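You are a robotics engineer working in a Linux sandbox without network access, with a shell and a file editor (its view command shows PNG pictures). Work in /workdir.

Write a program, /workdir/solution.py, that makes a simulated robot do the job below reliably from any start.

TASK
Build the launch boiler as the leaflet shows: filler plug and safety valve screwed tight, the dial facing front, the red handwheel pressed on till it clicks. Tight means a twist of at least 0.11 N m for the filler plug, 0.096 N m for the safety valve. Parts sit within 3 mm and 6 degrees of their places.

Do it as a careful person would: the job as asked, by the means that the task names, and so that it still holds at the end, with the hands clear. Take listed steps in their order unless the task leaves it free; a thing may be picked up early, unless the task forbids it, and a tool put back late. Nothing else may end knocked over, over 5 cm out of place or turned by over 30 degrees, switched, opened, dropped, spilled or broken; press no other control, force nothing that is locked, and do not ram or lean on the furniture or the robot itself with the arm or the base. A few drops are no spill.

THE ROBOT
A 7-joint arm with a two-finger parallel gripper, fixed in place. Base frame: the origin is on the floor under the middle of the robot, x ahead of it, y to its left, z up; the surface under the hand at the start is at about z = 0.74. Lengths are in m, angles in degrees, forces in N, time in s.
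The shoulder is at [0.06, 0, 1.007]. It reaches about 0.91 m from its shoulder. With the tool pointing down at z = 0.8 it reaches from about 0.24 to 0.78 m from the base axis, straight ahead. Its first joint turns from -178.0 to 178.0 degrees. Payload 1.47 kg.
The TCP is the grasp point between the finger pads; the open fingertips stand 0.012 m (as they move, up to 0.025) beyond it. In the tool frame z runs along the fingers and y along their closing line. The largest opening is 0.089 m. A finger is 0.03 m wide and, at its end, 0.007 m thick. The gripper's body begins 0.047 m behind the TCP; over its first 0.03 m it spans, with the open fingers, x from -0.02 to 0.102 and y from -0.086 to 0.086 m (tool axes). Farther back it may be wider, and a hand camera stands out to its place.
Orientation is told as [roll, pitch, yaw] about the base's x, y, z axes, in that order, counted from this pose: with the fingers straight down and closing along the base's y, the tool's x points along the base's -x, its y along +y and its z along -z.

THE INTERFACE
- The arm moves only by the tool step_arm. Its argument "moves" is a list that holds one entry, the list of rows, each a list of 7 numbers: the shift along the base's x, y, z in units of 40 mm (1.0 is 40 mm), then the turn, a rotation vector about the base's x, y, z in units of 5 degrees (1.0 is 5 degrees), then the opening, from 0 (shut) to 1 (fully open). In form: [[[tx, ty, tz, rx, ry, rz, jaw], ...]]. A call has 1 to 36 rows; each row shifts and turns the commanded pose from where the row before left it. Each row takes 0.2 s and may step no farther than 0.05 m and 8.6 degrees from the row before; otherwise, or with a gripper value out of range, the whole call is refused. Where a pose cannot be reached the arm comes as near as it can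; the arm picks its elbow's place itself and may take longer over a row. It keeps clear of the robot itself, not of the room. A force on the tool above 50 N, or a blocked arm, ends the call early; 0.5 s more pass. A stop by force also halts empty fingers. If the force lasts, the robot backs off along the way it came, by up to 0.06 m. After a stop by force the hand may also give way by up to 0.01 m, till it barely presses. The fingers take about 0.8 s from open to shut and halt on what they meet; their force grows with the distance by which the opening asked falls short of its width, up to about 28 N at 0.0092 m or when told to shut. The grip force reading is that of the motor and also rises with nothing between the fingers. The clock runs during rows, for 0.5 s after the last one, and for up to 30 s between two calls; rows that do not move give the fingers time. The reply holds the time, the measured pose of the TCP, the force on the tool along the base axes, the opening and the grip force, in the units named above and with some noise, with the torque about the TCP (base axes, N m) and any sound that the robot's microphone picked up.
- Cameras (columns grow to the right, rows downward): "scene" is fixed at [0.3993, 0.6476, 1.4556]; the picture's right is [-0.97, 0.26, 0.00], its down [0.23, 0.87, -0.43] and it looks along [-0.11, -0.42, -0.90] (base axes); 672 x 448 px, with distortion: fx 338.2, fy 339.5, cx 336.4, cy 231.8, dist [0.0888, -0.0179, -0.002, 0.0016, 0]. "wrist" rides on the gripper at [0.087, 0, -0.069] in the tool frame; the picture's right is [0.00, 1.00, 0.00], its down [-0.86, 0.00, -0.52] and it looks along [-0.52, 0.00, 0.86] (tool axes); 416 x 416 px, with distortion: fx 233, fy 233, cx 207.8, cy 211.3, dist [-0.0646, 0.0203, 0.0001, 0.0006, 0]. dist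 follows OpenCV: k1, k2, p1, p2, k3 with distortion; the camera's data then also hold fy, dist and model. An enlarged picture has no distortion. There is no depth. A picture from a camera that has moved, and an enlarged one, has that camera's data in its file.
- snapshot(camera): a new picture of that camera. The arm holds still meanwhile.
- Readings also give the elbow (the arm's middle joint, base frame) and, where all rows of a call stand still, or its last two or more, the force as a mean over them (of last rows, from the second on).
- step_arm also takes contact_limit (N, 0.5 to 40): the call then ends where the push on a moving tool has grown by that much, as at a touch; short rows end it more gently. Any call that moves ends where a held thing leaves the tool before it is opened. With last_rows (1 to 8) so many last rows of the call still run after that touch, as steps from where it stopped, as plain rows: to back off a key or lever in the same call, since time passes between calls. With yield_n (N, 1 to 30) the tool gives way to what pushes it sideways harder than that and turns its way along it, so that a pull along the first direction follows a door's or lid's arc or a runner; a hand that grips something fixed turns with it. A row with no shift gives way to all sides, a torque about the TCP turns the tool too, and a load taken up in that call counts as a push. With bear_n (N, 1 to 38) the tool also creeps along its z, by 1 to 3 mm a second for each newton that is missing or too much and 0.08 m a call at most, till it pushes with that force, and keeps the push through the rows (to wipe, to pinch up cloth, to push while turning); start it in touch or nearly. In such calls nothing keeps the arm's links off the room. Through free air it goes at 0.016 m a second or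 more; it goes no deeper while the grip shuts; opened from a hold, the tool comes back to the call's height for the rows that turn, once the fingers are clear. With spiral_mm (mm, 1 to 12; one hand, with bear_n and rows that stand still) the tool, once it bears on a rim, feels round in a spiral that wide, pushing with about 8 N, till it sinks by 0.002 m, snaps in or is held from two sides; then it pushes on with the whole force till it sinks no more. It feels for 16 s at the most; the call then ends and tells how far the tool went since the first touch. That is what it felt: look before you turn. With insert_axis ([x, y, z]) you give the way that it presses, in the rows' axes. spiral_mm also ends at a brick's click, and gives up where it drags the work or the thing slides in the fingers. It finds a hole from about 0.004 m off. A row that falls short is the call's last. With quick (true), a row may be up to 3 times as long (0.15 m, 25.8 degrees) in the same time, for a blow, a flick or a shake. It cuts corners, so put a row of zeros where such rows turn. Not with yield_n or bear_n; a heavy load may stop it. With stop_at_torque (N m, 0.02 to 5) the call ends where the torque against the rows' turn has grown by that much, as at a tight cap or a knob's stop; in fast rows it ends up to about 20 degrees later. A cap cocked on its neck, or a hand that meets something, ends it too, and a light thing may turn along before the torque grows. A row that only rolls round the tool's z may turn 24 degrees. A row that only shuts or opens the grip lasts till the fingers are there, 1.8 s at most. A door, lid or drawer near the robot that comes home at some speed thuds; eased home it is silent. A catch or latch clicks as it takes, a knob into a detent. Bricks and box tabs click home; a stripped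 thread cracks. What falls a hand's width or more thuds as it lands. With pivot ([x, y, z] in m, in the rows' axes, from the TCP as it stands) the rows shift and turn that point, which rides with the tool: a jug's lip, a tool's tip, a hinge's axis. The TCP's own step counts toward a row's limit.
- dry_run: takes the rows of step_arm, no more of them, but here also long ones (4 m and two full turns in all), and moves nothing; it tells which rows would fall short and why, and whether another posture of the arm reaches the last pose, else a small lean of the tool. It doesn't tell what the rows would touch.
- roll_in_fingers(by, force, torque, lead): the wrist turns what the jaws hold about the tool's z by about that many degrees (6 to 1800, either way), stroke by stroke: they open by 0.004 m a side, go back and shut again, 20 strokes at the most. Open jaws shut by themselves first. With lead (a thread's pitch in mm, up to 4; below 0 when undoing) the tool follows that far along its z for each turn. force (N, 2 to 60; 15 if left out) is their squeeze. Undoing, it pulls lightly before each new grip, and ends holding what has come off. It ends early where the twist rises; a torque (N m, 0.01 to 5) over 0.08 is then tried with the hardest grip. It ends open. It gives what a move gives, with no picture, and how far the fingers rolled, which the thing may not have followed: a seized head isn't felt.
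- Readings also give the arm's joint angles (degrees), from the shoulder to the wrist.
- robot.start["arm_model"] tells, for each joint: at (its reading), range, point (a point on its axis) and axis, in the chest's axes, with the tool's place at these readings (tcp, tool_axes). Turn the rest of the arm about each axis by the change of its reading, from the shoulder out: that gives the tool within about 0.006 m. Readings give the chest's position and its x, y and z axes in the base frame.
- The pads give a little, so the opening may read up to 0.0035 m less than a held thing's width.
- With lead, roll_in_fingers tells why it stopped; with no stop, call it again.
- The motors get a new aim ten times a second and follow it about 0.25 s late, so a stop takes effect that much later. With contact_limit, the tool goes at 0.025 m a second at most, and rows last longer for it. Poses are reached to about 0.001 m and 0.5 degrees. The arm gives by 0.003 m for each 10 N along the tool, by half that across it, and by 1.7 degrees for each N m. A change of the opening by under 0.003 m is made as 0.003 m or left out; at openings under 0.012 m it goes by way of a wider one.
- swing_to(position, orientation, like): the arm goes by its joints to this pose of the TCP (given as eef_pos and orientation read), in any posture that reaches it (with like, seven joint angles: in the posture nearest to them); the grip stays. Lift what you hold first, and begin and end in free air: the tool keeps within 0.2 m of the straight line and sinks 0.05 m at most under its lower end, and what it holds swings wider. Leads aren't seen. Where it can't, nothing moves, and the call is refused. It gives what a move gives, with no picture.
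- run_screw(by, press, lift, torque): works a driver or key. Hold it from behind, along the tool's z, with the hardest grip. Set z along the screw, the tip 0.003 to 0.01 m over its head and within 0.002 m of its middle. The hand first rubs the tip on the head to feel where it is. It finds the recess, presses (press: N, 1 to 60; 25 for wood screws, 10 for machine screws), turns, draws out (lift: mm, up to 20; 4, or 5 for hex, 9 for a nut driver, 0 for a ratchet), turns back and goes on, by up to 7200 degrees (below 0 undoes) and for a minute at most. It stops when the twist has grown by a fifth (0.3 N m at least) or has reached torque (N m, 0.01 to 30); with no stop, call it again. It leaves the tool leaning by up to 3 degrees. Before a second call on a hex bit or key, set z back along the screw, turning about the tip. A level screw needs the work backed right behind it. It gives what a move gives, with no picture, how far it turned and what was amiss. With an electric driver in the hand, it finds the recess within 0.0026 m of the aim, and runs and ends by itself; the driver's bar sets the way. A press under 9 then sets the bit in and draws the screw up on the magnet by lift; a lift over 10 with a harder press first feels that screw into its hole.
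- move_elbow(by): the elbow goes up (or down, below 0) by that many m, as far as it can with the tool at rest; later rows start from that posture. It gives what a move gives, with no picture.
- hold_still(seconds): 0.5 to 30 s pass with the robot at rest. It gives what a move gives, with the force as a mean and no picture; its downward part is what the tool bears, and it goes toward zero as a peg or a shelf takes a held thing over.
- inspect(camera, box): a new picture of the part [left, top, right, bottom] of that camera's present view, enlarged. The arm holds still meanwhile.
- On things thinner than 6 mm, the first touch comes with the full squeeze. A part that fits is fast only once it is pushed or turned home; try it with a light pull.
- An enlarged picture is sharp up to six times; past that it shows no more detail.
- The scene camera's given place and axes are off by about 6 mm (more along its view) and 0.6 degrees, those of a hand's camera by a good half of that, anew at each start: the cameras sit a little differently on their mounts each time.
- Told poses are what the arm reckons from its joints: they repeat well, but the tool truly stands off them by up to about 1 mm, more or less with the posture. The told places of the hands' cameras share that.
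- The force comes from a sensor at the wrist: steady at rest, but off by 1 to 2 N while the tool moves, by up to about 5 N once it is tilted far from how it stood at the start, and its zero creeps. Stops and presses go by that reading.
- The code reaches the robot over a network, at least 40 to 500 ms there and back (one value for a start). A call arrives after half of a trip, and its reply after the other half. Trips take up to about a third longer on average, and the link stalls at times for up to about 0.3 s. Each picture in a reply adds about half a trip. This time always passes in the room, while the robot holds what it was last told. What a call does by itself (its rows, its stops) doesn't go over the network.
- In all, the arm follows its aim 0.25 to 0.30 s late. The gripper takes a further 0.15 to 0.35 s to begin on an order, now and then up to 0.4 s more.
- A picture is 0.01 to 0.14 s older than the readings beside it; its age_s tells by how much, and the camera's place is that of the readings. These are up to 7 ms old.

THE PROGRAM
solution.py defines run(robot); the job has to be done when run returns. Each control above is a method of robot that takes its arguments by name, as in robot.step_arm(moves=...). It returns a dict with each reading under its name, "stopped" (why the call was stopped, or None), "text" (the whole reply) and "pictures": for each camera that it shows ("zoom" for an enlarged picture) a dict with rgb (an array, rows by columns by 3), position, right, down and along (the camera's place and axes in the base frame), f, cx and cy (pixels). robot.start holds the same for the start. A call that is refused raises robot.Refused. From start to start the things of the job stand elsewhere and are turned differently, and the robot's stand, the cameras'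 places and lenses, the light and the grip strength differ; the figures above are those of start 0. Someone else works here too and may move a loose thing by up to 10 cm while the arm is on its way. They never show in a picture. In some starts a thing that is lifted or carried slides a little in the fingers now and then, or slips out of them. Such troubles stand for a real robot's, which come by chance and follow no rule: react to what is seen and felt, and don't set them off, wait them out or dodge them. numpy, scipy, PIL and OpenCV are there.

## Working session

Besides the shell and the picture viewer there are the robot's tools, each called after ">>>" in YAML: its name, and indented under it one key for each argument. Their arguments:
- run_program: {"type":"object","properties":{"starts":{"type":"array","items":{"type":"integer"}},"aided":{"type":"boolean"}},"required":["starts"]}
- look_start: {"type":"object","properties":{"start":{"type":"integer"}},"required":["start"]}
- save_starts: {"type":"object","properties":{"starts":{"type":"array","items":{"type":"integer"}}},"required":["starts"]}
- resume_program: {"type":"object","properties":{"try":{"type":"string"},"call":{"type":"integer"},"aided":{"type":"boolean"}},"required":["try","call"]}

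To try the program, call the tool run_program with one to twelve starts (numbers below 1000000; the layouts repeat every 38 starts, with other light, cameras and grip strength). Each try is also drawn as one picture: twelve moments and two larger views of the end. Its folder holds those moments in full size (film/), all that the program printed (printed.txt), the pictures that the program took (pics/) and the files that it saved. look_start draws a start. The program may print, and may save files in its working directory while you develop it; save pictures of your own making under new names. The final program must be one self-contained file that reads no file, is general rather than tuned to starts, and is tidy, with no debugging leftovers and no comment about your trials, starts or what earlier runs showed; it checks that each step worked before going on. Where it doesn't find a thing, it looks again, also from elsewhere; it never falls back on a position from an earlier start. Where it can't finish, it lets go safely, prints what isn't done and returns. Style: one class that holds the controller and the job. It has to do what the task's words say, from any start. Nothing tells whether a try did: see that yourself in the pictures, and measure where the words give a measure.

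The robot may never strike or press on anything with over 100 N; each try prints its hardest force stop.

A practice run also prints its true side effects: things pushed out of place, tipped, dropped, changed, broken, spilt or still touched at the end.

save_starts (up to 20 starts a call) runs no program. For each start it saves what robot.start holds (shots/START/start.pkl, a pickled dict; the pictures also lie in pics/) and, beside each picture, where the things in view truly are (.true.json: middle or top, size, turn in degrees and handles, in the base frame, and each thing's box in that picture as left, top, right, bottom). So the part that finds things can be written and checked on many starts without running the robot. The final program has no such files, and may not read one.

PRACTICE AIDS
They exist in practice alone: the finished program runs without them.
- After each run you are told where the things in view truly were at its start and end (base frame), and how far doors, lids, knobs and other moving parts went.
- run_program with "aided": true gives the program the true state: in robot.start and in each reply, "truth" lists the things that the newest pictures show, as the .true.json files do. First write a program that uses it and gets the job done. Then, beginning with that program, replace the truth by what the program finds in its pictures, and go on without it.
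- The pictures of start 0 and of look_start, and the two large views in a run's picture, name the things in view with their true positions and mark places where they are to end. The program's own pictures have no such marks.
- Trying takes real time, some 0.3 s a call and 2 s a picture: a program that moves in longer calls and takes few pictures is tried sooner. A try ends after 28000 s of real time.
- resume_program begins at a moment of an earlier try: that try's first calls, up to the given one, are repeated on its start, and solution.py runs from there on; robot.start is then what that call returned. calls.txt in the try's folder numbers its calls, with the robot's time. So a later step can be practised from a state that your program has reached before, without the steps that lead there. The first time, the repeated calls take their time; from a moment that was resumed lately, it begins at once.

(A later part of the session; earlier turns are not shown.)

```bash
cd /workdir && sed -n 480,960p src/50_control.py
```

```text
            if hope + 0.7 >= bound:
                break
            taking, start, opening = self.best_stances(hold, starts, cloud, bound)
            taking += part.tried_holds[hold.width, hold.pitch]
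            if taking.min() < bound:
                leaving, goal, release = self.best_stances(hold, goals(hold), cloud, bound - taking.min(), drop)
                k = (hold.costs + taking + leaving).argmin()
                if hold.costs[k] + taking[k] + leaving[k] < bound:
                    bound = hold.costs[k] + taking[k] + leaving[k]
                    plan = SimpleNamespace(cost=bound, start=start[k], goal=goal[k], opening=opening[k], release=release[k],
                                           width=hold.width, grip=inverse(hold.frame @ pose(hold.offsets[k])), pitch=hold.pitch,
                                           contact=hold.centres[k] - hold.offsets[k], spin=None)
        return plan

    def free_spots(self, part, count):
        """Places on the board with room to put a part down, best first."""
        board = self.things['board']
        spots = moved(board.T, [(x, y, 0) for x in range(-300, 400, 10) for y in range(-180, 90, 10)])
        cloud = self.obstacles(part)
        room = cKDTree(cloud[:, :2]).query(spots[:, :2])[0]
        tall = cKDTree(cloud[cloud[:, 2] > board.T[2, 3] + 25, :2]).query(spots[:, :2])[0]
        costs = 40 / np.maximum(room - 0.7 * part.shape.reach, 1) + 80 / np.maximum(tall, 1) \
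            + abs(np.linalg.norm(spots[:, :2], axis=1) - 500) / 150
        chosen = []
        for _ in range(count):
            chosen.append(spots[costs.argmin()])
            costs[np.linalg.norm(spots - chosen[-1], axis=1) < 90] = np.inf
        return chosen

    def resting(self, part, spot, attitude):
        """The pose of a part that is turned so and touches the ground at the spot."""
        T = attitude @ pose(-part.shape.middle)
        return pose(spot - Z * moved(T, part.shape.cloud)[:, 2].min()) @ T

    def has_room(self, part, T):
        """Whether no other part is in the way of a part at the pose."""
        others = self.obstacles(part, self.things['racks'], self.things['bedplate'])
        return cKDTree(moved(T, part.shape.cloud)).query(others, distance_upper_bound=5)[0].min() > 1

    def plan(self, part):
        """A move into the part's seat if there is one; else one that stands it up, or lays it down handier."""
        plan = self.plan_final(part, part.T, 7) or self.plan_standing(part, part.T)
        return plan or self.plan_final(part, part.T, 12) or self.plan_lying(part)

    def plan_final(self, part, T, bound):
        seat = self.seat(part)
        goals = [(0, seat @ spin) for spin in KINDS[part.kind].turns]
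        plan = self.plan_move(part, T, lambda hold: goals, bound)
        if plan is not None:
            plan.spin = inverse(seat) @ plan.goal
        return plan

    def plan_standing(self, part, T):
        """A move that stands the part on the board or in its holder; a shield is leaned on end against a saddle."""
        shape, board = part.shape, self.things['board'].T
        if part.kind in ('barrel', 'bend', 'shield'):
            places = [board @ RACKED[part.name] @ spin for spin in KINDS[part.kind].turns]
            if part.kind == 'shield':
                places = [self.things['bedplate'].T @ turn(Z, side) @ shift(92, 0, 0.7) @ turn(Y, -20) @ turn(Z, face)
                          @ shift(25, 0, 50) @ turn(Y, -90) @ about(shape.middle, turn(Y, end))
                          for side in (0, 180) for face in (90, -90) for end in (0, 180)]
            places = [(0, place) for place in places if self.has_room(part, place)]
            if any(apart(place, T) < 10 for _, place in places):
                return None
            return self.plan_move(part, T, lambda hold: places, 12)
        base = shape.cloud[shape.cloud[:, 2] < shape.low[2] + 0.1, :2].max(0).min()
        lean = 0.45 * heading((shape.middle[2] - shape.low[2], base))
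        if lean < 7 and part.kind != 'saddle':
            return None
        spots = self.free_spots(part, 2)

        @lru_cache(None)
        def goals(axis, sign):
            return [(rank / 3 + share / 2, self.resting(part, spot, turn(Z, yaw) @ turn(axis, -sign * lean * share)))
                    for rank, spot in enumerate(spots) for share in (0, 1)[:1 + abs(sign)] for yaw in range(0, 360, 30)]
        return self.plan_move(part, T, lambda hold: goals(tuple(hold.axis), int(np.sign(hold.pitch))), 10, 5.0)

    def plan_lying(self, part):
        """A move that lays the part down in the open, so that it can be taken on from there."""
        up = part.T[2, :3]
        attitude = swing(np.eye(3)[abs(up).argmax()] * np.sign(up[abs(up).argmax()]), Z)
        if KINDS[part.kind].round:
            attitude = turn(Y, 90)
        elif part.kind == 'barrel':
            attitude = turn(X, 48 * np.sign(up[1]))
        elif attitude[2, 2] < -0.5:
            attitude = turn(KINDS[part.kind].lands[0][0], 90)
        for spot in self.free_spots(part, 3):
            for yaw in (180, 90, -90, 135, -135, 0, 45, -45):
                T = self.resting(part, spot, turn(Z, heading(spot) + yaw - heading(attitude[:3, 2])) @ attitude)
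                goals = [(0, T), (0, about_middle(part.kind, T, turn(Z, 180)))][:1 + KINDS[part.kind].round]
                plan = self.has_room(part, T) and self.plan_move(part, part.T, lambda hold: goals, 12, 3.0)
                if plan and (self.plan_final(part, T, 7) or self.plan_standing(part, T)):
                    return plan
        raise Setback(f'there is no grip for the {part.name}')

    # -------------------------------------------------------------- handling

    def reach_for(self, part, plan, views):
        """Looks at a part once more from just over it, and puts the open fingers round it."""
        tool = plan.start @ inverse(plan.grip)
        own = moved(inverse(tool), moved(plan.start, part.shape.cloud))
        back = shift(z=np.clip(own[:, 2].min() - tip_reach(plan.opening) - 10, -70, -25))
        self.set_opening(plan.opening)
        self.travel(tool @ back)
        last = self.prepare([self.look_at(part, part.T)], part)
        one = fitted(part.kind, part.T, last + views, (2, 1.2, 0.7, 0.5), (2, 2, 2, 3, 3, 3))
        support = edge_support(part.shape, one.T, last)[0]
        self.say('hover', self.where(one.T), 's%.2f last %.2f' % (one.support, support))  # DEV
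        if support < 0.35:
            part.T, part.last_seen = None, tool[:3, 3]
            raise Setback(f'the {part.name} is no longer there')
        tool, part.T = one.T @ inverse(part.T) @ tool, one.T @ inverse(part.T) @ plan.start
        self.follow([tool @ back], step=10, rest=0)
        if self.follow([tool @ shift(z=-8)], step=4, rest=0, contact_limit=4) or self.follow([tool], step=1.5, contact_limit=4):
            if apart(tool, self.tool) > 2.5:
                self.follow([self.tool @ back], step=10)
                raise Setback(f'the fingers met something on the way to the {part.name}')
        self.settle_at(tool, 0.5)

    def pick(self, part, plan, views):
        """Takes a part as planned and lifts it clear."""
        self.reach_for(part, plan, views)
        x, _, z = moved(inverse(self.tool) @ part.T @ inverse(plan.grip), plan.contact) - plan.contact
        self.set_opening(plan.width - 12)
        self.say('grip', 'w%.1f of %.1f' % (self.width, plan.width), self.reply['grasp_force'], self.force, np.round((x, z), 1))  # DEV
        if abs(self.width - plan.width) > 2:
            self.let_go(plan.opening)
            raise Setback(f'the fingers missed the {part.name}')
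        part.grip, part.contact, part.room, self.held = shift(x, 0, z) @ plan.grip, plan.contact, plan.opening, part
        out = part.T[:3, 2] if part.T[2, 2] > 0.99 else Z
        if self.follow([pose(out * 14) @ self.aim], step=3, rest=0, contact_limit=18):
            self.let_go(plan.opening)
            raise Setback(f'the {part.name} did not come free')
        above = self.raised(self.aim, self.aim[2, 3] + 25, self.joints)
        if above is not None:
            self.follow([above[0]], step=10, rest=0)
        self.mishap(part)  # DEV

    def let_go(self, opening):
        """Opens the fingers and draws them away."""
        if self.held is not None:
            self.held.T, self.held = self.tool @ self.held.grip, None
        self.set_opening(opening)
        self.follow([self.aim @ shift(z=-12)], step=4, rest=0)
        self.follow([self.aim @ shift(z=-28)], step=12)

    def check_grip(self, part):
        """Sees how the held part sits between the fingers, where it may have slid down or tipped; gives the view."""
        view = self.look_at(part, self.tool @ part.grip, 12)
        T, own = self.tool @ part.grip, self.prepare([view], part)
        pads = self.tool @ pose(part.contact) @ turn(Y, heading(-self.tool[2, [2, 0]]))

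        def best(slides, reaches, give):
            fits = [fitted(part.kind, pads @ slide @ inverse(pads) @ T, own, reaches, give, pads) for slide in slides]
            return max(fits, key=lambda one: one.support - 0.008 * apart(pads, one.T @ inverse(T) @ pads))

        one = best([shift(0, y, z) for y in (0, -0.8, 0.8) for z in (0, 3, 6, 9)], (1.5, 1, 0.7, 0.5), (0.5, 0.7, 1, 0.7, 0.3, 0.7))
        if one.support < 0.6:
            tipped = best([shift(z=z) @ turn(Y, pitch) for z in (0, 6) for pitch in (0, -12, 12, -25, 25)],
                          (4, 2.5, 1.5, 1, 0.7, 0.5), (1, 0.7, 4, 1, 10, 1))
            one = tipped if tipped.support > one.support + 0.15 else one
        self.say('in hand s%.2f' % one.support, self.where(inverse(pads) @ one.T @ inverse(T) @ pads, 1))  # DEV
        if one.support < 0.35:
            raise Setback(f'the {part.name} has turned in the fingers')
        part.grip = inverse(self.tool) @ one.T
        return view

    def height_over(self, goal):
        return (self.tool @ self.held.grip - goal)[2, 3]

    def lower(self, goal, entry, push=5.0):
        """Lowers the held part toward its goal, giving way to what it touches, until it bears; it is rocked where it sticks."""
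        rocking = [turn(axis, angle) for axis in (Z, X, Y) for angle in (0.8, -1.6, 0.8)]
        stalls, last = 0, np.inf
        for _ in range(40):
            force, away = self.force - self.unloaded, (self.tool @ self.held.grip - goal)[:3, 3]
            bearing = force[2] > 0.55 * push
            stalls, last = (stalls + 1) * (bearing and away[2] > last - 0.25), away[2]
            self.trail.append('%.1f,%.1f,%.1f:%.1f,%.1f,%.1f' % (*away, *force))  # DEV
            if away[2] < -4 or bearing and away[2] < min(2.2, entry / 2.5) or stalls > 1 and not rocking:
                break
            free = np.linalg.norm(force) < 1 and away[2] > entry - 1
            aside = -away[:2].clip(-1.5, 1.5) if free else (force[:2] / 4).clip(-0.6, 0.6)
            down = np.clip((push - force[2]) / 2.2, -1, 2) + free * (away[2] > entry + 4)
            rock = goal @ rocking.pop(0) @ inverse(goal) if stalls > 1 else np.eye(4)
            self.follow([shift(*aside, -down) @ rock @ self.aim], step=1.6, rest=2)
        self.say('lower', *self.trail); self.trail.clear()  # DEV

    def weigh(self):
        """Notes the force on the tool at rest and out of touch."""
        self.follow([self.aim], rest=2)
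        self.unloaded = self.force

    def bear_down(self, force, rows=8, **options):
        self.step(self.rows_to([self.aim] * rows, self.aim), bear_n=force, insert_axis=[0, 0, -1], **options)

    def ease(self):
        """Takes the load off the tool."""
        force = self.force - self.unloaded
        if np.linalg.norm(force) > 1.5:
            self.follow([pose((force - Z * min(1.0, force[2])) / (6, 6, 3)) @ self.aim], step=1.6, rest=2)

    def set_down(self, goal, opening):
        """Puts the held part down at a pose other than its seat."""
        part = self.held
        self.travel(shift(z=25 + KINDS[part.kind].entry) @ goal @ inverse(part.grip), 25)
        try:
            self.check_grip(part)
        except Setback as setback:
            print(setback)
        self.follow([shift(z=18) @ goal @ inverse(part.grip)], step=4, contact_limit=4)
        self.weigh()
        self.lower(goal, 9, 3.0)
        self.ease()
        self.let_go(opening)
        if part.kind in LOOSE and part.T[2, 2] > 0.9:
            middle = moved(part.T, part.shape.middle)
            upright = swing(part.T[:3, 2], Z) @ pose(rotation=part.T[:3, :3])
            part.T = self.resting(part, (*middle[:2], moved(part.T, part.shape.cloud)[:, 2].min()), upright)

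    # -------------------------------------------------------------- setting parts in

    def hosts(self, part):
        """What a part sits on."""
        return [self.things[name] for name in (HOSTS[part.name], 'separator top')[:1 + (part.kind == 'bend')]]

    def seat(self, part):
        """The pose in which a part is set in: the bend spans two unions, and screws and wheel stand proud at first."""
        hosts = self.hosts(part)
        T = hosts[0].T @ SEATS[part.name]
        if part.kind == 'bend':
            near, far = moved(T, (-20, 0, 0)), moved(hosts[1].T, (0, 0, 17))
            return pose((*(near + far)[:2] / 2, T[2, 3])) @ turn(Z, heading(far - near))
        return T @ shift(z=PROUD.get(part.kind, 0))

    def carry_along(self, thing, T):
        """Gives a thing a new pose, and takes along what is built on it."""
        change, thing.T = T @ inverse(thing.T), T
        for other in self.things.values():
            if other.host == thing.name:
                self.carry_along(other, change @ other.T)

    def sight_assembly(self, views, *subjects):
        """Fits what is built to the views, so that its poses are as the arm finds them from here; tells whether it was seen."""
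        bedplate, barrel = self.things['bedplate'], self.things['barrel']
        built = list({thing.name: thing for thing in (bedplate, barrel, *subjects) if thing is bedplate or thing.host}.values())
        things = [[thing.shape, thing.T, self.prepare(views, thing), PLAY.get(thing.kind, SNUG)] for thing in built]
        lens = fit_lens(things, [view for thing in things for view in thing[2]], self.lens, (4, 2.5, 1.5, 1, 0.7, 0.5), (1.0, 0.1))
        supports, counts = np.transpose([edge_support(*thing[:3]) for thing in things])
        change = views[0].told @ self.lens @ inverse(views[0].told @ lens)
        middle = subjects[0].T[:3, 3]
        change = pose(moved(change, middle)) @ turn(Z, rotation_vector(change)[2]) @ pose(-middle)
        self.say('assembly', (moved(change, middle) - middle).round(1), 'yaw %.2f' % rotation_vector(change)[2], *['%s %s s%.2f n%d' % (b.name, (departure(b.T, t[1])[:3]).round(1), s, n) for b, t, s, n in zip(built, things, supports, counts)])  # DEV
        if counts.sum() < 100 or supports @ counts < 0.4 * counts.sum():
            return False
        for thing, (_, T, _, _) in zip(built, things):
            self.carry_along(thing, change @ T)
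        return True

    def sight_round(self, point, *subjects, views=(), detail=None):
        """Looks at the assembly round a point from where the hand is, and corrects the poses of what is built."""
        if not self.sight_assembly([*views, self.look(point + 130 * sphere(20) * (1, 1, 0.3), detail)], *subjects):
            raise Setback('the boiler was not made out')

    def hover(self, part, plan):
        """Brings the held part just over its seat and aims by sight; gives the seat."""
        above = shift(z=KINDS[part.kind].entry + 12)
        for attempt in range(3):
            tool = above @ self.seat(part) @ plan.spin @ inverse(part.grip)
            if attempt and apart(tool, self.aim) < 3:
                break
            self.travel(tool, 25)
            view = self.check_grip(part)
            try:
                self.sight_round(self.seat(part)[:3, 3], *self.hosts(part), views=[view])
            except Setback:
                if part.kind != 'barrel':
                    raise
        goal = self.seat(part) @ plan.spin
        if self.room_at(goal @ inverse(part.grip), plan.release, self.obstacles()) < -0.5:
            raise Setback(f'the {part.name} has slid too far in the fingers')
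        self.settle_at(above @ goal @ inverse(part.grip), 0.6)
        return goal

    def set_in(self, part, plan):
        """Takes the held part to its seat, works it in and lets it go."""
        entry = KINDS[part.kind].entry
        self.clicked &= part.kind != 'wheel'
        for attempt in range(4):
            goal = self.hover(part, plan)
            self.weigh()
            self.lower(goal, entry)
            if attempt > 1 and self.height_over(goal) > entry - 2:
                self.bear_down(8, 3, spiral_mm=2.5)
                self.lower(goal, entry)
            away = (self.tool @ part.grip - goal)[:3, 3]
            entered = -3 < away[2] < (max(2, entry - 2.5) if attempt else max(2, entry / 2.5)) and np.linalg.norm(away[:2]) < 3.5
            self.say('seated' if entered else 'STUCK', self.where(inverse(goal) @ self.tool @ part.grip, 1), self.force - self.unloaded)  # DEV
            self.ease()
            if entered:
                self.let_go(plan.release)
                part.T = goal
                return
            self.follow([shift(z=entry + 12 - self.height_over(goal)) @ self.tool], step=3)
        raise Setback(f'the {part.name} did not go in')

    def sits(self, part, T, view):
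        """Whether the view shows a part at the pose; None if too little of that place is in sight."""
        own = self.prepare([view], part)
        give = (1.5 if part.kind == 'barrel' else 0.5, 0.5, 2, 2, 2, 30 if KINDS[part.kind].round else 2)
        guesses = [np.eye(4), shift(z=4)] + [about(part.shape.middle, turn(axis, angle)) @ shift(z=3)
                                             for axis in (X, Y) for angle in (6, -6)]
        fits = [fitted(part.kind, T @ guess, own, (2.5, 1.5, 1, 0.7, 0.5), give) for guess in guesses]
        one = max(fits, key=lambda one: one.support - 0.02 * self.misfit(part, T, one.T))
        count = len(edges_in_view(part.shape, T, own[0])[0])
        self.say('sits', part.name, self.where(inverse(T) @ one.T, 1), 's%.2f n%d' % (one.support, count))  # DEV
        if count < 0.25 * len(visible_edges(part.shape, moved(inverse(T), view.T[:3, 3]))[0]):
            return None
        return one.support > 0.45 and self.misfit(part, T, one.T) < 2.2

    def misfit(self, part, place, T):
        """How far a pose is from a place, in mm or in steps of two degrees; a round part may be turned at will."""
        turned = np.linalg.norm(rotation_vector(inverse(place) @ T))
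        angle = angle_between(place[:3, 2], T[:3, 2]) if KINDS[part.kind].round else turned
        return max(np.linalg.norm(moved(place, part.shape.middle) - moved(T, part.shape.middle)), angle / 2)

    def nearest_place(self, part):
        """The pose in its seat that comes nearest to the part's own."""
        traits, seat = KINDS[part.kind], self.seat(part)
        return min((about_middle(part.kind, seat @ spin, flip) for spin in traits.turns for flip in traits.flips),
                   key=lambda place: apart(place, part.T))

    def check_seat(self, part):
        """Makes sure by sight that a part is in its seat, and counts it as built."""
        host = self.hosts(part)[0]
        for azimuth in (45, -45, 0):
            middle = moved(part.T, part.shape.middle)
            self.go_to_viewpoint(middle, heading(middle) + azimuth, 50, 170 + part.shape.reach, subject=part)
            self.sight_round(middle, host, detail=0.55)
            place = self.nearest_place(part)
            view = self.look_at(part, place)
            if any(self.sits(part, shift(z=-sunk) @ place, view) for sunk in {0, PROUD.get(part.kind, 0)}):
                part.T, part.host = place, host.name
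                return
        raise Setback(f'the {part.name} does not sit in its place')

    def come_down_on(self, part, height, width):
        """Brings the fingertips, opened to the width, straight down to 4 mm over a height on a part that is set in."""
        top = inverse(part.T) @ self.seat(part) @ shift(z=height + tip_reach(width))
        grips = [top @ turn(Z, angle) @ TOOL_DOWN for angle in range(0, 360, 30)]
        postures = [(joints_for(self.arm, part.T @ grip), grip) for grip in grips]
        grip = min(postures, key=lambda one: np.inf if one[0] is None else abs(one[0][6] + 60))[1]
        self.set_opening(width + 10 * (part.kind in TWISTS))
        self.travel(shift(z=40) @ part.T @ grip)
        self.sight_round(part.T[:3, 3], *self.hosts(part))
        if self.follow([shift(z=4) @ part.T @ grip], step=4, contact_limit=4):
            self.follow([shift(z=30) @ self.tool], step=10)
            raise Setback(f'the fingers met something on the way to the {part.name}')
        return part.T @ grip

    def tighten(self, part):
        """Screws a part that stands in its bush down until it takes well over the twist that is asked for."""
        width, height = {'plug': (22, 11), 'valve': (16, 9)}[part.kind]
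        tool = self.come_down_on(part, height, width)
        self.settle_at(tool)
        try:
            self.note(self.robot.roll_in_fingers(by=1500, torque=1.45 * TWISTS[part.kind], lead=1.0))
        except self.robot.Refused as refusal:
            raise Setback(f'the arm refused to turn the {part.name}: {refusal}')
        stopped = self.reply['stopped'] or ''
        self.say('roll', self.where(inverse(tool) @ self.tool, 1), self.joints[6], stopped, self.reply.get('fingers rolled'), self.reply['text'].partition('heard')[2])  # DEV
        self.let_go(width + 10)
        if 'torque asked' not in stopped:
            raise Setback(f'the {part.name} did not come tight')

    def press_home(self, part):
        """Presses the wheel down with the fingertips, harder each time, until it clicks."""
        tool = self.come_down_on(part, part.shape.high[2], 8)
        self.settle_at(shift(z=4) @ tool)
        self.weigh()
        self.follow([shift(z=-6) @ tool], step=1, contact_limit=3)
        self.say('touch', (self.tool - tool)[:3, 3].round(1), self.force - self.unloaded)  # DEV
        for force in (14, 21, 28, 36):
            if not self.clicked and (self.tool - tool)[2, 3] > -6:
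                self.bear_down(force, 6)
                self.say('press', force, (self.tool - tool)[:3, 3].round(1), self.force - self.unloaded, self.clicked)  # DEV
        self.follow([shift(z=8) @ self.tool], step=2, rest=0)
        self.follow([shift(z=35) @ self.aim], step=12)
        if not self.clicked:
            raise Setback(f'the {part.name} did not click')

    # -------------------------------------------------------------- the job as a whole

    def advance(self, part):
        """Takes a part one move nearer to being built in."""
        self.tag = part.name  # DEV
        views = self.locate(part)
        if self.misfit(part, self.nearest_place(part), part.T) > 2.2 + PROUD.get(part.kind, 0):
            plan = self.plan(part)
            self.say('plan', part.name, 'via' if plan.spin is None else 'final', 'cost %.1f pitch %.0f w%.0f open %.0f/%.0f' % (plan.cost, plan.pitch, plan.width, plan.opening, plan.release), 'tip', moved(inverse(plan.grip), Z * tip_reach(plan.width)).round(1), 'lean %.0f %.0f' % tuple(angle_between((T @ inverse(plan.grip))[:3, 2], -Z) for T in (plan.start, plan.goal)))  # DEV
            part.tried_holds[plan.width, plan.pitch] += 0.4
            self.pick(part, plan, views)
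            if plan.spin is None:
                self.set_down(plan.goal, plan.release)
                return
            self.set_in(part, plan)
        self.check_seat(part)
        if part.kind in TWISTS:
            self.tighten(part)
        elif part.kind == 'wheel':
            self.press_home(part)
        part.T, part.done = shift(z=-PROUD.get(part.kind, 0)) @ part.T, True
        self.checkpoint(part.name)  # DEV

    def review(self):
        """Looks the boiler over from several sides, and takes parts that are plainly not in their places as loose again."""
        self.tag = 'review'  # DEV
        self.shaken, bedplate = False, self.things['bedplate']
        verdicts = {part.name: [] for part in self.things.values() if part.done}
        for azimuth in (45, -45, 0):
            doubtful = [self.things[name] for name, seen in verdicts.items() if not any(seen)]
            if not doubtful:
                break
            middle = moved(bedplate.T, (30, 0, 60))
            self.go_to_viewpoint(middle, heading(middle) + azimuth, 50, 300)
            self.sight_round(middle, bedplate, detail=0.55)
            for part in doubtful:
                verdicts[part.name].append(self.sits(part, part.T, self.look_at(part, part.T)))
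        for name, seen in verdicts.items():
            if not any(seen) and seen.count(False) > 1:
                print(f'the {name} seems to be out of its place')
                self.things[name].done, self.things[name].host = False, None

    def unfinished(self):
        return [name for name, _, _ in STEPS if name not in self.things or not self.things[name].done]

    def build(self):
        """Works through the leaflet's steps, trying each again after a setback, and looks the result over."""
        self.tag = 'cal'  # DEV
        self.find_bedplate()
        self.tag = 'sweep'  # DEV
        self.survey()
        while self.unfinished():
            part = self.things[self.unfinished()[0]]
            part.tries += 1
            if part.tries > 14:
                raise Setback(f'the {part.name} could not be put in its place')
            try:
                if self.held is not None:
                    self.set_down(self.held.T, self.held.room)
                if not self.shaken:
                    part.host = None
                    self.advance(part)
                if self.shaken or not self.unfinished():
                    self.review()
            except Setback as setback:
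                print(setback)

    def finish(self):
        """Lets go of what is still held, takes the hand clear and tells what is not done."""
        try:
            if self.held is not None:
                self.set_down(self.held.T, self.held.room)
        except Setback as setback:
            print(setback)
        try:
            if self.held is not None:
                self.follow([shift(z=self.table - self.tool[2, 3]) @ self.tool], step=4, contact_limit=3)
                self.let_go(self.held.room)
            clear = self.raised(self.tool, self.table + 320, self.joints)
            if clear is not None:
                self.follow([clear[0]], step=20)
        except Setback as setback:
            print(setback)
        print('not done: ' + ', '.join(self.unfinished()) if self.unfinished() else 'the boiler is built')
```

```bash
cd /workdir && cat dev/keep.py dev/run_all.py mk.sh ed.py off.py dv.py t21.py t22.py
```

```text
    def keep(self, view, picture):
        import pickle
        p = dict(picture); p['rgb'] = cv2.imencode('.jpg', p['rgb'].clip(0, 255).astype(np.uint8), [cv2.IMWRITE_JPEG_QUALITY, 96, cv2.IMWRITE_JPEG_SAMPLING_FACTOR, cv2.IMWRITE_JPEG_SAMPLING_FACTOR_444])[1].ravel()
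        self.kept = getattr(self, 'kept', -1) + 1
        pickle.dump(dict(picture=p, n=self.kept, tool=view.tool, width=view.width, tag=getattr(self, 'tag', ''), lens=self.lens, mount=self.mount, time=self.reply['time'],
                         truth=self.robot.truth, things={n: t.T for n, t in self.things.items()}, held=self.held and (self.held.name, self.held.grip)), open('log.pkl', 'ab'))

    def mishap(self, part):
        plan = getattr(self, 'drops', {}).get(part.name)
        if plan:
            plan.pop(0)(self, part)

    def dump(self, **more):
        import pickle
        pickle.dump(dict(lens=self.lens, mount=self.mount, table=self.table, wood=getattr(self, 'wood', None), things={n: t.T for n, t in self.things.items()}, start={k: v for k, v in self.robot.start.items() if k != 'pictures'}, **more), open('log.pkl', 'ab'))

    def say(self, *what):
        print('[%d %.0fs p%d]' % (self.robot.calls, self.reply['time'], getattr(self, 'kept', 0)), *what)

    def where(self, T, raw=False):
        if not raw: T = inverse(self.things['board'].T) @ T
        v = rotation_vector(T)
        return '(%.1f %.1f %.1f | %.1f %.1f %.1f)' % (*T[:3, 3], *(v if raw else (angle_between(T[:3, 2], Z), heading(T[:3, 2]), heading(T[:3, 0]))))

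    def checkpoint(self, name):
        import pickle, time
        pickle.dump(dict(checkpoint=name, call=self.robot.calls, state=dict(wood=self.wood)), open('log.pkl', 'ab'))
        self.say('== done', name, 'cpu %.0f' % time.process_time())


class Counted:
    def __init__(self, robot): self._r = robot; self.calls = 0; self.truth = None; self.start = robot.start; self.Refused = robot.Refused
    def __getattr__(self, name):
        f = getattr(self._r, name)
        def call(**k):
            self.calls += 1
            r = f(**k)
            if 'truth' in r: self.truth = r['truth']
            return r
        return call


def logged(robot, job):
    import contextlib, traceback
    np.set_printoptions(precision=2, suppress=True, linewidth=200)
    b = BoilerBuilder(Counted(robot))
    with open('log.txt', 'w', buffering=1) as f, contextlib.redirect_stdout(f):
        try:
            job(b)
        except Setback as setback:
            print(setback)
        except Exception:
            print('CRASH ' + traceback.format_exc()[-700:])
        b.dump()
        b.finish()
    print('; '.join('%s x%d' % (l.strip(), n) if n > 1 else l.strip() for l, n in Counter(l for l in open('log.txt') if l[0] != '[' and l[:4] != 'lens').items()), b.robot.calls)


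def run(robot):
    logged(robot, BoilerBuilder.build)
cat src/*.py dev/keep.py ${1:-dev/run_all.py} > solution.py; python -m pyflakes solution.py 2>/dev/null | head; python -c "import ast;ast.parse(open('solution.py').read())"
def sub(f,a,b):
    import glob; f=glob.glob('/workdir/src/%s*'%f)[0] if f[0].isdigit() else f
    s=open(f).read(); assert s.count(a)==1,(f,a,s.count(a)); open(f,'w').write(s.replace(a,b))
from dv import *
exec(compile(open('src/50_control.py').read()+open('dev/keep.py').read(),'src/50_control.py','exec'))
class Fake: calls=0; truth=None
def blank(d):
    b=BoilerBuilder.__new__(BoilerBuilder); b.arm=arm_model(d['start']); b.things={}; b.held=None; b.clutter=np.zeros((0,3)); b.table=d['table']
    b.lens=d['lens']; b.mount=d['mount']; b.robot=Fake(); b.reply={'time':0}; b.width=b.opening=OPEN
    b.say=lambda *a: print(*a)
    return b
def at(run,n):
    S=stream(run); d=S[-1]; b=blank(d); k=next(k for k in S if k.get('n')==n)
    done=[c for c in S[:[id(x) for x in S].index(id(k))] if 'checkpoint' in c]
    for name,T in k['things'].items():
        t=b.add(name,name.rstrip(' 12'),T)
        if name in [c['checkpoint'] for c in done]: t.host=HOSTS[name]
    b.wood=next(c for c in S if 'checkpoint' in c)['state']['wood']
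    b.tool=b.aim=k['tool']; b.width=b.opening=k['width']; b.joints=joints_for(b.arm,b.tool)
    if k['held']: b.held=b.things[k['held'][0]]; b.held.grip=k['held'][1]
    b.S={x['n']:x for x in S if 'picture' in x}; b.view=lambda n: as_view(b.S[n],d['lens'])
    return b
def builder(s):
    d=stream('013_start%d'%s)[-1]; det=pickle.load(open('det_%d.pkl'%s,'rb')); b=blank(d)
    B=det['B']; b.add('board','board',B); b.add('bedplate','bedplate',d['things']['bedplate']); b.add('leaflet','leaflet',det['L']); b.add('racks','racks',B)
    for name,_,_ in STEPS: b.add(name,name.rstrip(' 12'),B@RACKED[name] if name in RACKED else None)
    for k,T in det['F']: next(t for t in b.things.values() if t.kind==k and t.T is None).T=T
    return b
import glob,pickle,json,sys,time
for _f in sorted(glob.glob('/workdir/src/[1-4]*.py')): exec(compile(open(_f).read(),_f,'exec'))
from mont import mont
np.set_printoptions(precision=2,suppress=True,linewidth=170)
def overlay(view,items,scale=1,crop=None,col=(0,255,0)):
    im=view.rgb[...,::-1].clip(0,255).astype(np.uint8); o=np.zeros(2)
    if crop is not None:
        c=project(view,crop[0]); h=crop[1]*view.f/np.linalg.norm(crop[0]-view.T[:3,3]); scale=crop[2]/(2*h); o=c-h
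        im=cv2.warpAffine(im,np.array([[scale,0,-o[0]*scale],[0,scale,-o[1]*scale]]),(crop[2],crop[2]),flags=cv2.INTER_CUBIC)
    else: im=cv2.warpAffine(im,np.array([[scale,0,0],[0,scale,0.]]),(int(im.shape[1]*scale),int(im.shape[0]*scale)),flags=cv2.INTER_CUBIC)
    for shape,T in items:
        p,t=edges_in_view(shape,T,view)
        for u in (project(view,moved(T,p))-o)*scale: cv2.circle(im,(int(u[0]*8),int(u[1]*8)),7,col,-1,cv2.LINE_AA,3)
    return im
def ortho(view,T,xr,yr,res,grid=5):
    "picture of plane z=0 of frame T with a mm grid"
    xs=np.arange(xr[0],xr[1],1/res); ys=np.arange(yr[1],yr[0],-1/res)
    P=np.stack([*np.meshgrid(xs,ys),np.zeros((len(ys),len(xs)))],-1)
    u=project(view,moved(T,P)).astype(np.float32)
    im=cv2.remap(view.rgb,u[...,0],u[...,1],cv2.INTER_CUBIC)[...,::-1].clip(0,255).astype(np.uint8).copy()
    for x in range(int(np.ceil(xr[0]/grid))*grid,int(xr[1]),grid):
        c=int(round((x-xr[0])*res))
        if x%(2*grid)==0: cv2.putText(im,str(x),(c-8,10),0,0.33,(255,255,0),1)
        for y in range(int(np.ceil(yr[0]/grid))*grid,int(yr[1]),grid):
            r=int(round((yr[1]-y)*res)); im[max(r-1,0):r+1,max(c-1,0):c+1]=(255,255,0) if (x%(2*grid)==0 and y%(2*grid)==0) else (255,0,255)
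            if y%(2*grid)==0 and c<grid*res+1: cv2.putText(im,str(y),(0,r+3),0,0.33,(255,255,0),1)
    return im
def show(T): return np.r_[T[:3,3],Rotation.from_matrix(T[:3,:3]).as_euler('xyz',degrees=True)]
def all_edges(shape,eye):
    global hidden
    h=hidden; hidden=lambda s,e,p,slack=0: np.zeros(len(p),bool)
    try: r=visible_edges(shape,eye,10**6)
    finally: hidden=h
    return r
def fitdims(build,par,inst,reaches=(2,1.5,1,0.7,0.5,0.4,0.4),sig=1.5):
    "inst: [T,views,give]"
    keys=list(par); x0=np.array([par[k] for k in keys],float); x=x0.copy(); n=len(keys)
    mk=lambda x: build(SimpleNamespace(**dict(zip(keys,x))))
    for reach in reaches:
        sh=mk(x); per=[mk(x+0.003*np.eye(n)[i]) for i in range(n)]
        H=np.zeros((n+6*len(inst),)*2); g=np.zeros(len(H)); H[:n,:n]=np.eye(n)/sig**2; g[:n]=(x0-x)/sig**2
        for k,it in enumerate(inst):
            it[0]=fit(sh,it[0],it[1],(reach,),it[2]); T=it[0]
            cols=np.r_[0:n,n+6*k:n+6*k+6]; H[cols[n:],cols[n:]]+=1/np.r_[it[2][:3],np.radians(it[2][3:])]**2
            for v in it[1]:
                eye=moved(inverse(T),v.T[:3,3]); p,t=all_edges(sh,eye)
                ok=~hidden(sh,eye,p)&in_sight(v,moved(T,p))&(np.linalg.norm(np.cross(t,unit(p-eye)),axis=1)>0.25)
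                if ok.sum()<6: continue
                m=match_edges(v,T,p[ok],t[ok],reach); J=np.zeros((ok.sum(),n))
                for i in range(n):
                    q=all_edges(per[i],eye)[0]; e=0.003
                    if len(q)!=len(p): q=all_edges(mk(x-0.003*np.eye(n)[i]),eye)[0]; e=-0.003
                    if len(q)==len(p): J[:,i]=((q-p)[ok]/e*m.by_thing[:,:3]).sum(1)
                J=np.c_[J,m.by_thing]; w=robust(m,reach)/(0.4+m.pixel_size)**2
                H[np.ix_(cols,cols)]+=(J.T*w)@J; g[cols]+=(J.T*w)@m.gaps
        d=np.linalg.solve(H,g); x+=d[:n]
        for k,it in enumerate(inst): it[0]=nudged(it[0],d[n+6*k:n+6*k+6])
    sd=np.sqrt(np.diag(np.linalg.inv(H)))[:n]
    print(' '.join('%s=%.1f%s'%(k,v,'?' if s>0.4 else '') for k,v,s in zip(keys,x,sd)),'| sup',[round(float(edge_support(mk(x),it[0],it[1])[0]),2) for it in inst])
    return mk(x)
def multistart(shape,c,views,tilt,n=24,give=(8,8,8,20,20,20)):
    best=[]
    for a in np.arange(n)*360/n:
        T=pose(c)@turn(Z,a)@turn(Y,tilt)@pose(-shape.middle)
        T=fit(shape,T,views,(5,4,3,2,1.2,0.7),give); best.append((edge_support(shape,T,views)[0],a,T))
    return max(best,key=lambda b:b[0])[2]
def stream(run):
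    f=open(glob.glob('/workdir/runs/%s/log.pkl'%run)[0],'rb'); out=[]
    while 1:
        try: out.append(pickle.load(f))
        except EOFError: return out
def as_view(k,lens=None):
    p=dict(k['picture'])
    if p['rgb'].ndim<3: p['rgb']=cv2.imdecode(p['rgb'],1)
    v=make_view(p,k['lens'] if lens is None else lens); v.rgb=p['rgb'].clip(0,255).astype(np.uint8); v.tool=k['tool']; v.width=k['width']; v.tag=k['tag']; v.k=k
    v.blockers=[(hand_model(round(v.width,1)),v.tool)]; return v
def load(run,lens=None,tags=None):
    S=stream(run); d=S[-1]
    kept=d.pop('kept') if 'kept' in d else [k for k in S if 'picture' in k]
    return d,[as_view(k,d['lens'] if lens is None else lens) for k in kept if tags is None or k['tag'].startswith(tags)]
KIND={'ceramic wick':'wick','spirit burner':'burner','brass steam dome':'dome','pressure dial':'dial','black funnel':'funnel','copper funnel top':'funnel top','oil separator':'separator','black separator top':'separator top','filler plug':'plug','black boiler saddle':'saddle','pierced side shield':'shield','copper boiler barrel':'barrel','copper exhaust bend':'bend'}
def truth(s):
    from tab import T
    return [(KIND[x['name']],np.array(x['centre'])*1000,x['tilt'],x['yaw']) for x in T[s%38]]
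def survey(s,steady=True):
    d,vs=load('*_start%d'%s if s not in (0,2,3,4,5,7,10,17,20,27,32,35) else '013_start%d'%s,tags='sweep'); B=d['things']['board']; wide=vs[1::2]; vs=vs[::2]
    wood=wood_tone(vs,B)
    for v in vs+wide: v.paints=paint_maps(v,wood)
    if steady:
        for v in vs: fit_lens([[SHAPES['board'],B,[v],(1e-3,)*6],[SHAPES['bedplate'],d['things']['bedplate'],[v],(1e-3,)*6]],[v],d['lens'],(4,2.5,1.5,1),(0.7,0.15))
    return d,B,vs,wide
from off import *
for s in [int(a) for a in sys.argv[1:]]:
    b=builder(s); out=[]; t0=time.time()
    for name,host,seat in STEPS:
        p=b.things[name]; o=''; t=time.time(); plan=None
        try:
            for _ in range(4):
                if p.T is None: raise Setback('none')
                plan=b.plan(p); o+=' %s%.1f/%.0f/w%.0f'%('' if plan.spin is not None else 'via ',plan.cost,plan.pitch,plan.width)
                p.T=plan.goal
                if plan.spin is not None: break
                R=pose(rotation=p.T[:3,:3]); p.T=b.resting(p,moved(p.T,p.shape.middle)*(1,1,0)+Z*(b.table+12),swing(R[:3,2],Z)@R if R[2,2]>.9 else R)
        except Setback as e: o+=' FAIL'; 
        p.T=b.things[host].T@seat; p.host=host
        if 'via' in o or 'FAIL' in o or plan.cost>3 or time.time()-t>3 or s==7: out.append('%s%s (%.0fs)'%(name,o,time.time()-t))
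    print(s,'t%.0f'%(time.time()-t0),' | '.join(out),flush=True)
from off import *
for run in sorted(glob.glob('runs/%s'%sys.argv[1])):
    S=[k for k in stream(run[5:]) if 'picture' in k]; prev=None; out=[]
    b=at(run[5:],S[30]['n'])
    for k in S:
        if not k['held']: prev=None; continue
        name,grip=k['held']
        if prev==name: continue
        prev=name
        for n,T in k['things'].items(): b.things[n].T=T
        part=b.held=b.things[name]; part.grip=grip; v=as_view(k); b.tool=k['tool']
        c=moved(grip,part.shape.middle); part.contact=np.array([0,0,min(c[2],18)])
        T, own = b.tool @ part.grip, b.prepare([v], part)
        pads = b.tool @ pose(part.contact) @ turn(Y, heading(-b.tool[2, [2, 0]]))
        def best(slides, reaches, give):
            fits = [fitted(part.kind, pads @ slide @ inverse(pads) @ T, own, reaches, give, pads) for slide in slides]
            return max(fits, key=lambda one: one.support - 0.008 * apart(pads, one.T @ inverse(T) @ pads))
        one = best([shift(0, y, z) for y in (0, -0.8, 0.8) for z in (0, 3, 6, 9)], (1.5, 1, 0.7, 0.5), (0.5, 0.7, 1, 0.7, 0.3, 0.7))
        two = best([shift(z=z) @ turn(Y, pitch) for z in (0, 6) for pitch in (-5,5, -12, 12, -22, 22)], (4, 2.5, 1.5, 1, 0.7, 0.5), (1, 0.7, 4, 1, 10, 1))
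        w=lambda o: 's%.2f %s'%(o.support,b.where(inverse(pads)@o.T@inverse(T)@pads,1))
        if two.support>one.support+0.04: print(run[5:],k['n'],name,'c',c.round(0),w(one),w(two),flush=True)
```

```bash
cd /workdir && ls runs | tail -20; for r in runs/019_*; do echo "== $r"; grep -v '^\[' $r/log.txt | grep -v '^lens' | sort | uniq -c | cut -c1-200; done; cat slips.py; cat m12.py | head -40
```

```text
015_start19
015_start23
016_start23
017_start23
018_start0
018_start2
018_start20
018_start23
018_start25
018_start33
018_start4
018_start5
019_start107
019_start111
019_start76
019_start77
019_start80
019_start81
019_start93
019_start95
== runs/019_start107
      1 not done: valve, dome, dial, wheel, separator, separator top, bend, funnel, funnel top
      1 the fingers met something on the way to the valve
     13 the fingers missed the valve
      1 the valve could not be put in its place
== runs/019_start111
      1 not done: valve, dome, dial, wheel, separator, separator top, bend, funnel, funnel top
     14 the fingers missed the valve
      1 the valve could not be put in its place
== runs/019_start76
      1 not done: shield 1, shield 2, barrel, plug, valve, dome, dial, wheel, separator, separator top, bend, funnel, funnel top
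      1 stopped in row 6: the held thing left the tool; the commanded pose is now the measured one
      1 the shield 1 could not be put in its place
      1 the shield 1 slipped out of the fingers
     12 the shield 1 was not found
== runs/019_start77
      1 not done: bend, funnel, funnel top
      1 the bend could not be put in its place
      1 the bend slipped out of the fingers
      1 the wick 1 is no longer there
     12 there is no grip for the bend
== runs/019_start80
      1 not done: wheel
     12 the fingers missed the valve
      1 the saddle 1 seems to be out of its place
      1 the saddle 2 did not go in
      1 the wheel could not be put in its place
     14 the wheel seems to be out of its place
== runs/019_start81
      1 not done: plug, valve, dome, dial, wheel, separator, separator top, bend, funnel, funnel top
     11 the boiler was not made out
      1 the burner slipped out of the fingers
      1 the plug could not be put in its place
      1 the plug did not go in
== runs/019_start93
      1 not done: saddle 2, plug, valve, dome, dial, wheel, separator, separator top, bend, funnel, funnel top
      5 the boiler was not made out
      1 the fingers missed the saddle 2
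      1 the plug slipped out of the fingers
      1 the saddle 2 could not be put in its place
      2 the saddle 2 is no longer there
      1 the saddle 2 seems to be out of its place
      1 the saddle 2 was not made out
      9 there is no grip for the saddle 2
== runs/019_start95
      1 not done: valve, dome, dial, wheel, separator, separator top, bend, funnel, funnel top
      1 the valve could not be put in its place
     14 there is no grip for the valve
import glob,re,os
for d in sorted(glob.glob('runs/0*_start*')):
    f=d+'/log.txt' if os.path.exists(d+'/log.txt') else d+'/printed.txt'
    if not os.path.exists(f): continue
    L=open(f).read().split('\n'); n=sum('] grip w' in l for l in L)
    out=[]
    for i,l in enumerate(L):
        if 'slipped out' in l and l[0]!='[':
            g=[x for x in L[:i] if '] grip w' in x][-1:]; h=[x for x in L[:i] if '] hover' in x][-1:]; s=[x for x in L[max(0,i-3):i] if 'stopped:' in x]
            fo=[x for x in L[i:i+90] if '] found' in x][:1]
            out.append('   %s | %s | %s | %s | %s'%(l[4:-27],g and g[0][:24],h and h[0].split('hover')[1][:24],s and s[0][:48],fo and fo[0].split('found')[1][:60]))
    if n>3: print(d,n,'picks',*out,sep='\n' if out else ' ') if out else print(d,n,'picks')
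from off import *
inst=[]; ims=[]
for run in ('019_start80','019_start77','018_start25','018_start5'):
    S=stream(run); d=S[-1]; K=[k for k in S if 'picture' in k and k['tag']=='wheel']
    i=next(i for i,k in enumerate(K) if k['held']); T=K[i-1]['things']['wheel']; B=K[i]['things']['board']
    vs=[as_view(k,d['lens']) for k in K[i-3:i]]
    for v in vs: v.play=0.5
    print(run,(inverse(B)@T)[:3,3],T[2,2]); T=pose((*T[:2,3],B[2,3]))
    inst.append([T,vs,(2,2,1e-2,.1,.1,.1)])
def build(p): return model(lathe([(p.ri,p.b),(p.ro-p.c,p.b),(p.ro,p.b+p.c),(p.ro,p.h-p.c),(p.ro-p.c,p.h),(p.ri+p.d,p.h),(p.ri,p.h-p.d),(p.ri,p.b)],'red',smooth=(7,)),lathe([(p.hole,p.hb),(p.hub,p.hb),(p.hub,p.hh),(p.hole,p.hh),(p.hole,p.hb)],'red',smooth=(4,)))
sh=fitdims(build,dict(b=2,d=1.2,ri=11.3,ro=16,c=1.5,h=10.5,hole=3,hub=6.3,hh=10.5,hb=0),inst,sig=2)
for T,vs,_ in inst[:3]:
    for v in vs[:3]: ims.append(overlay(v,[(sh,T)],crop=(T[:3,3]+Z*5,24,400)))
mont(ims[:8],'v/a.png',4)
```

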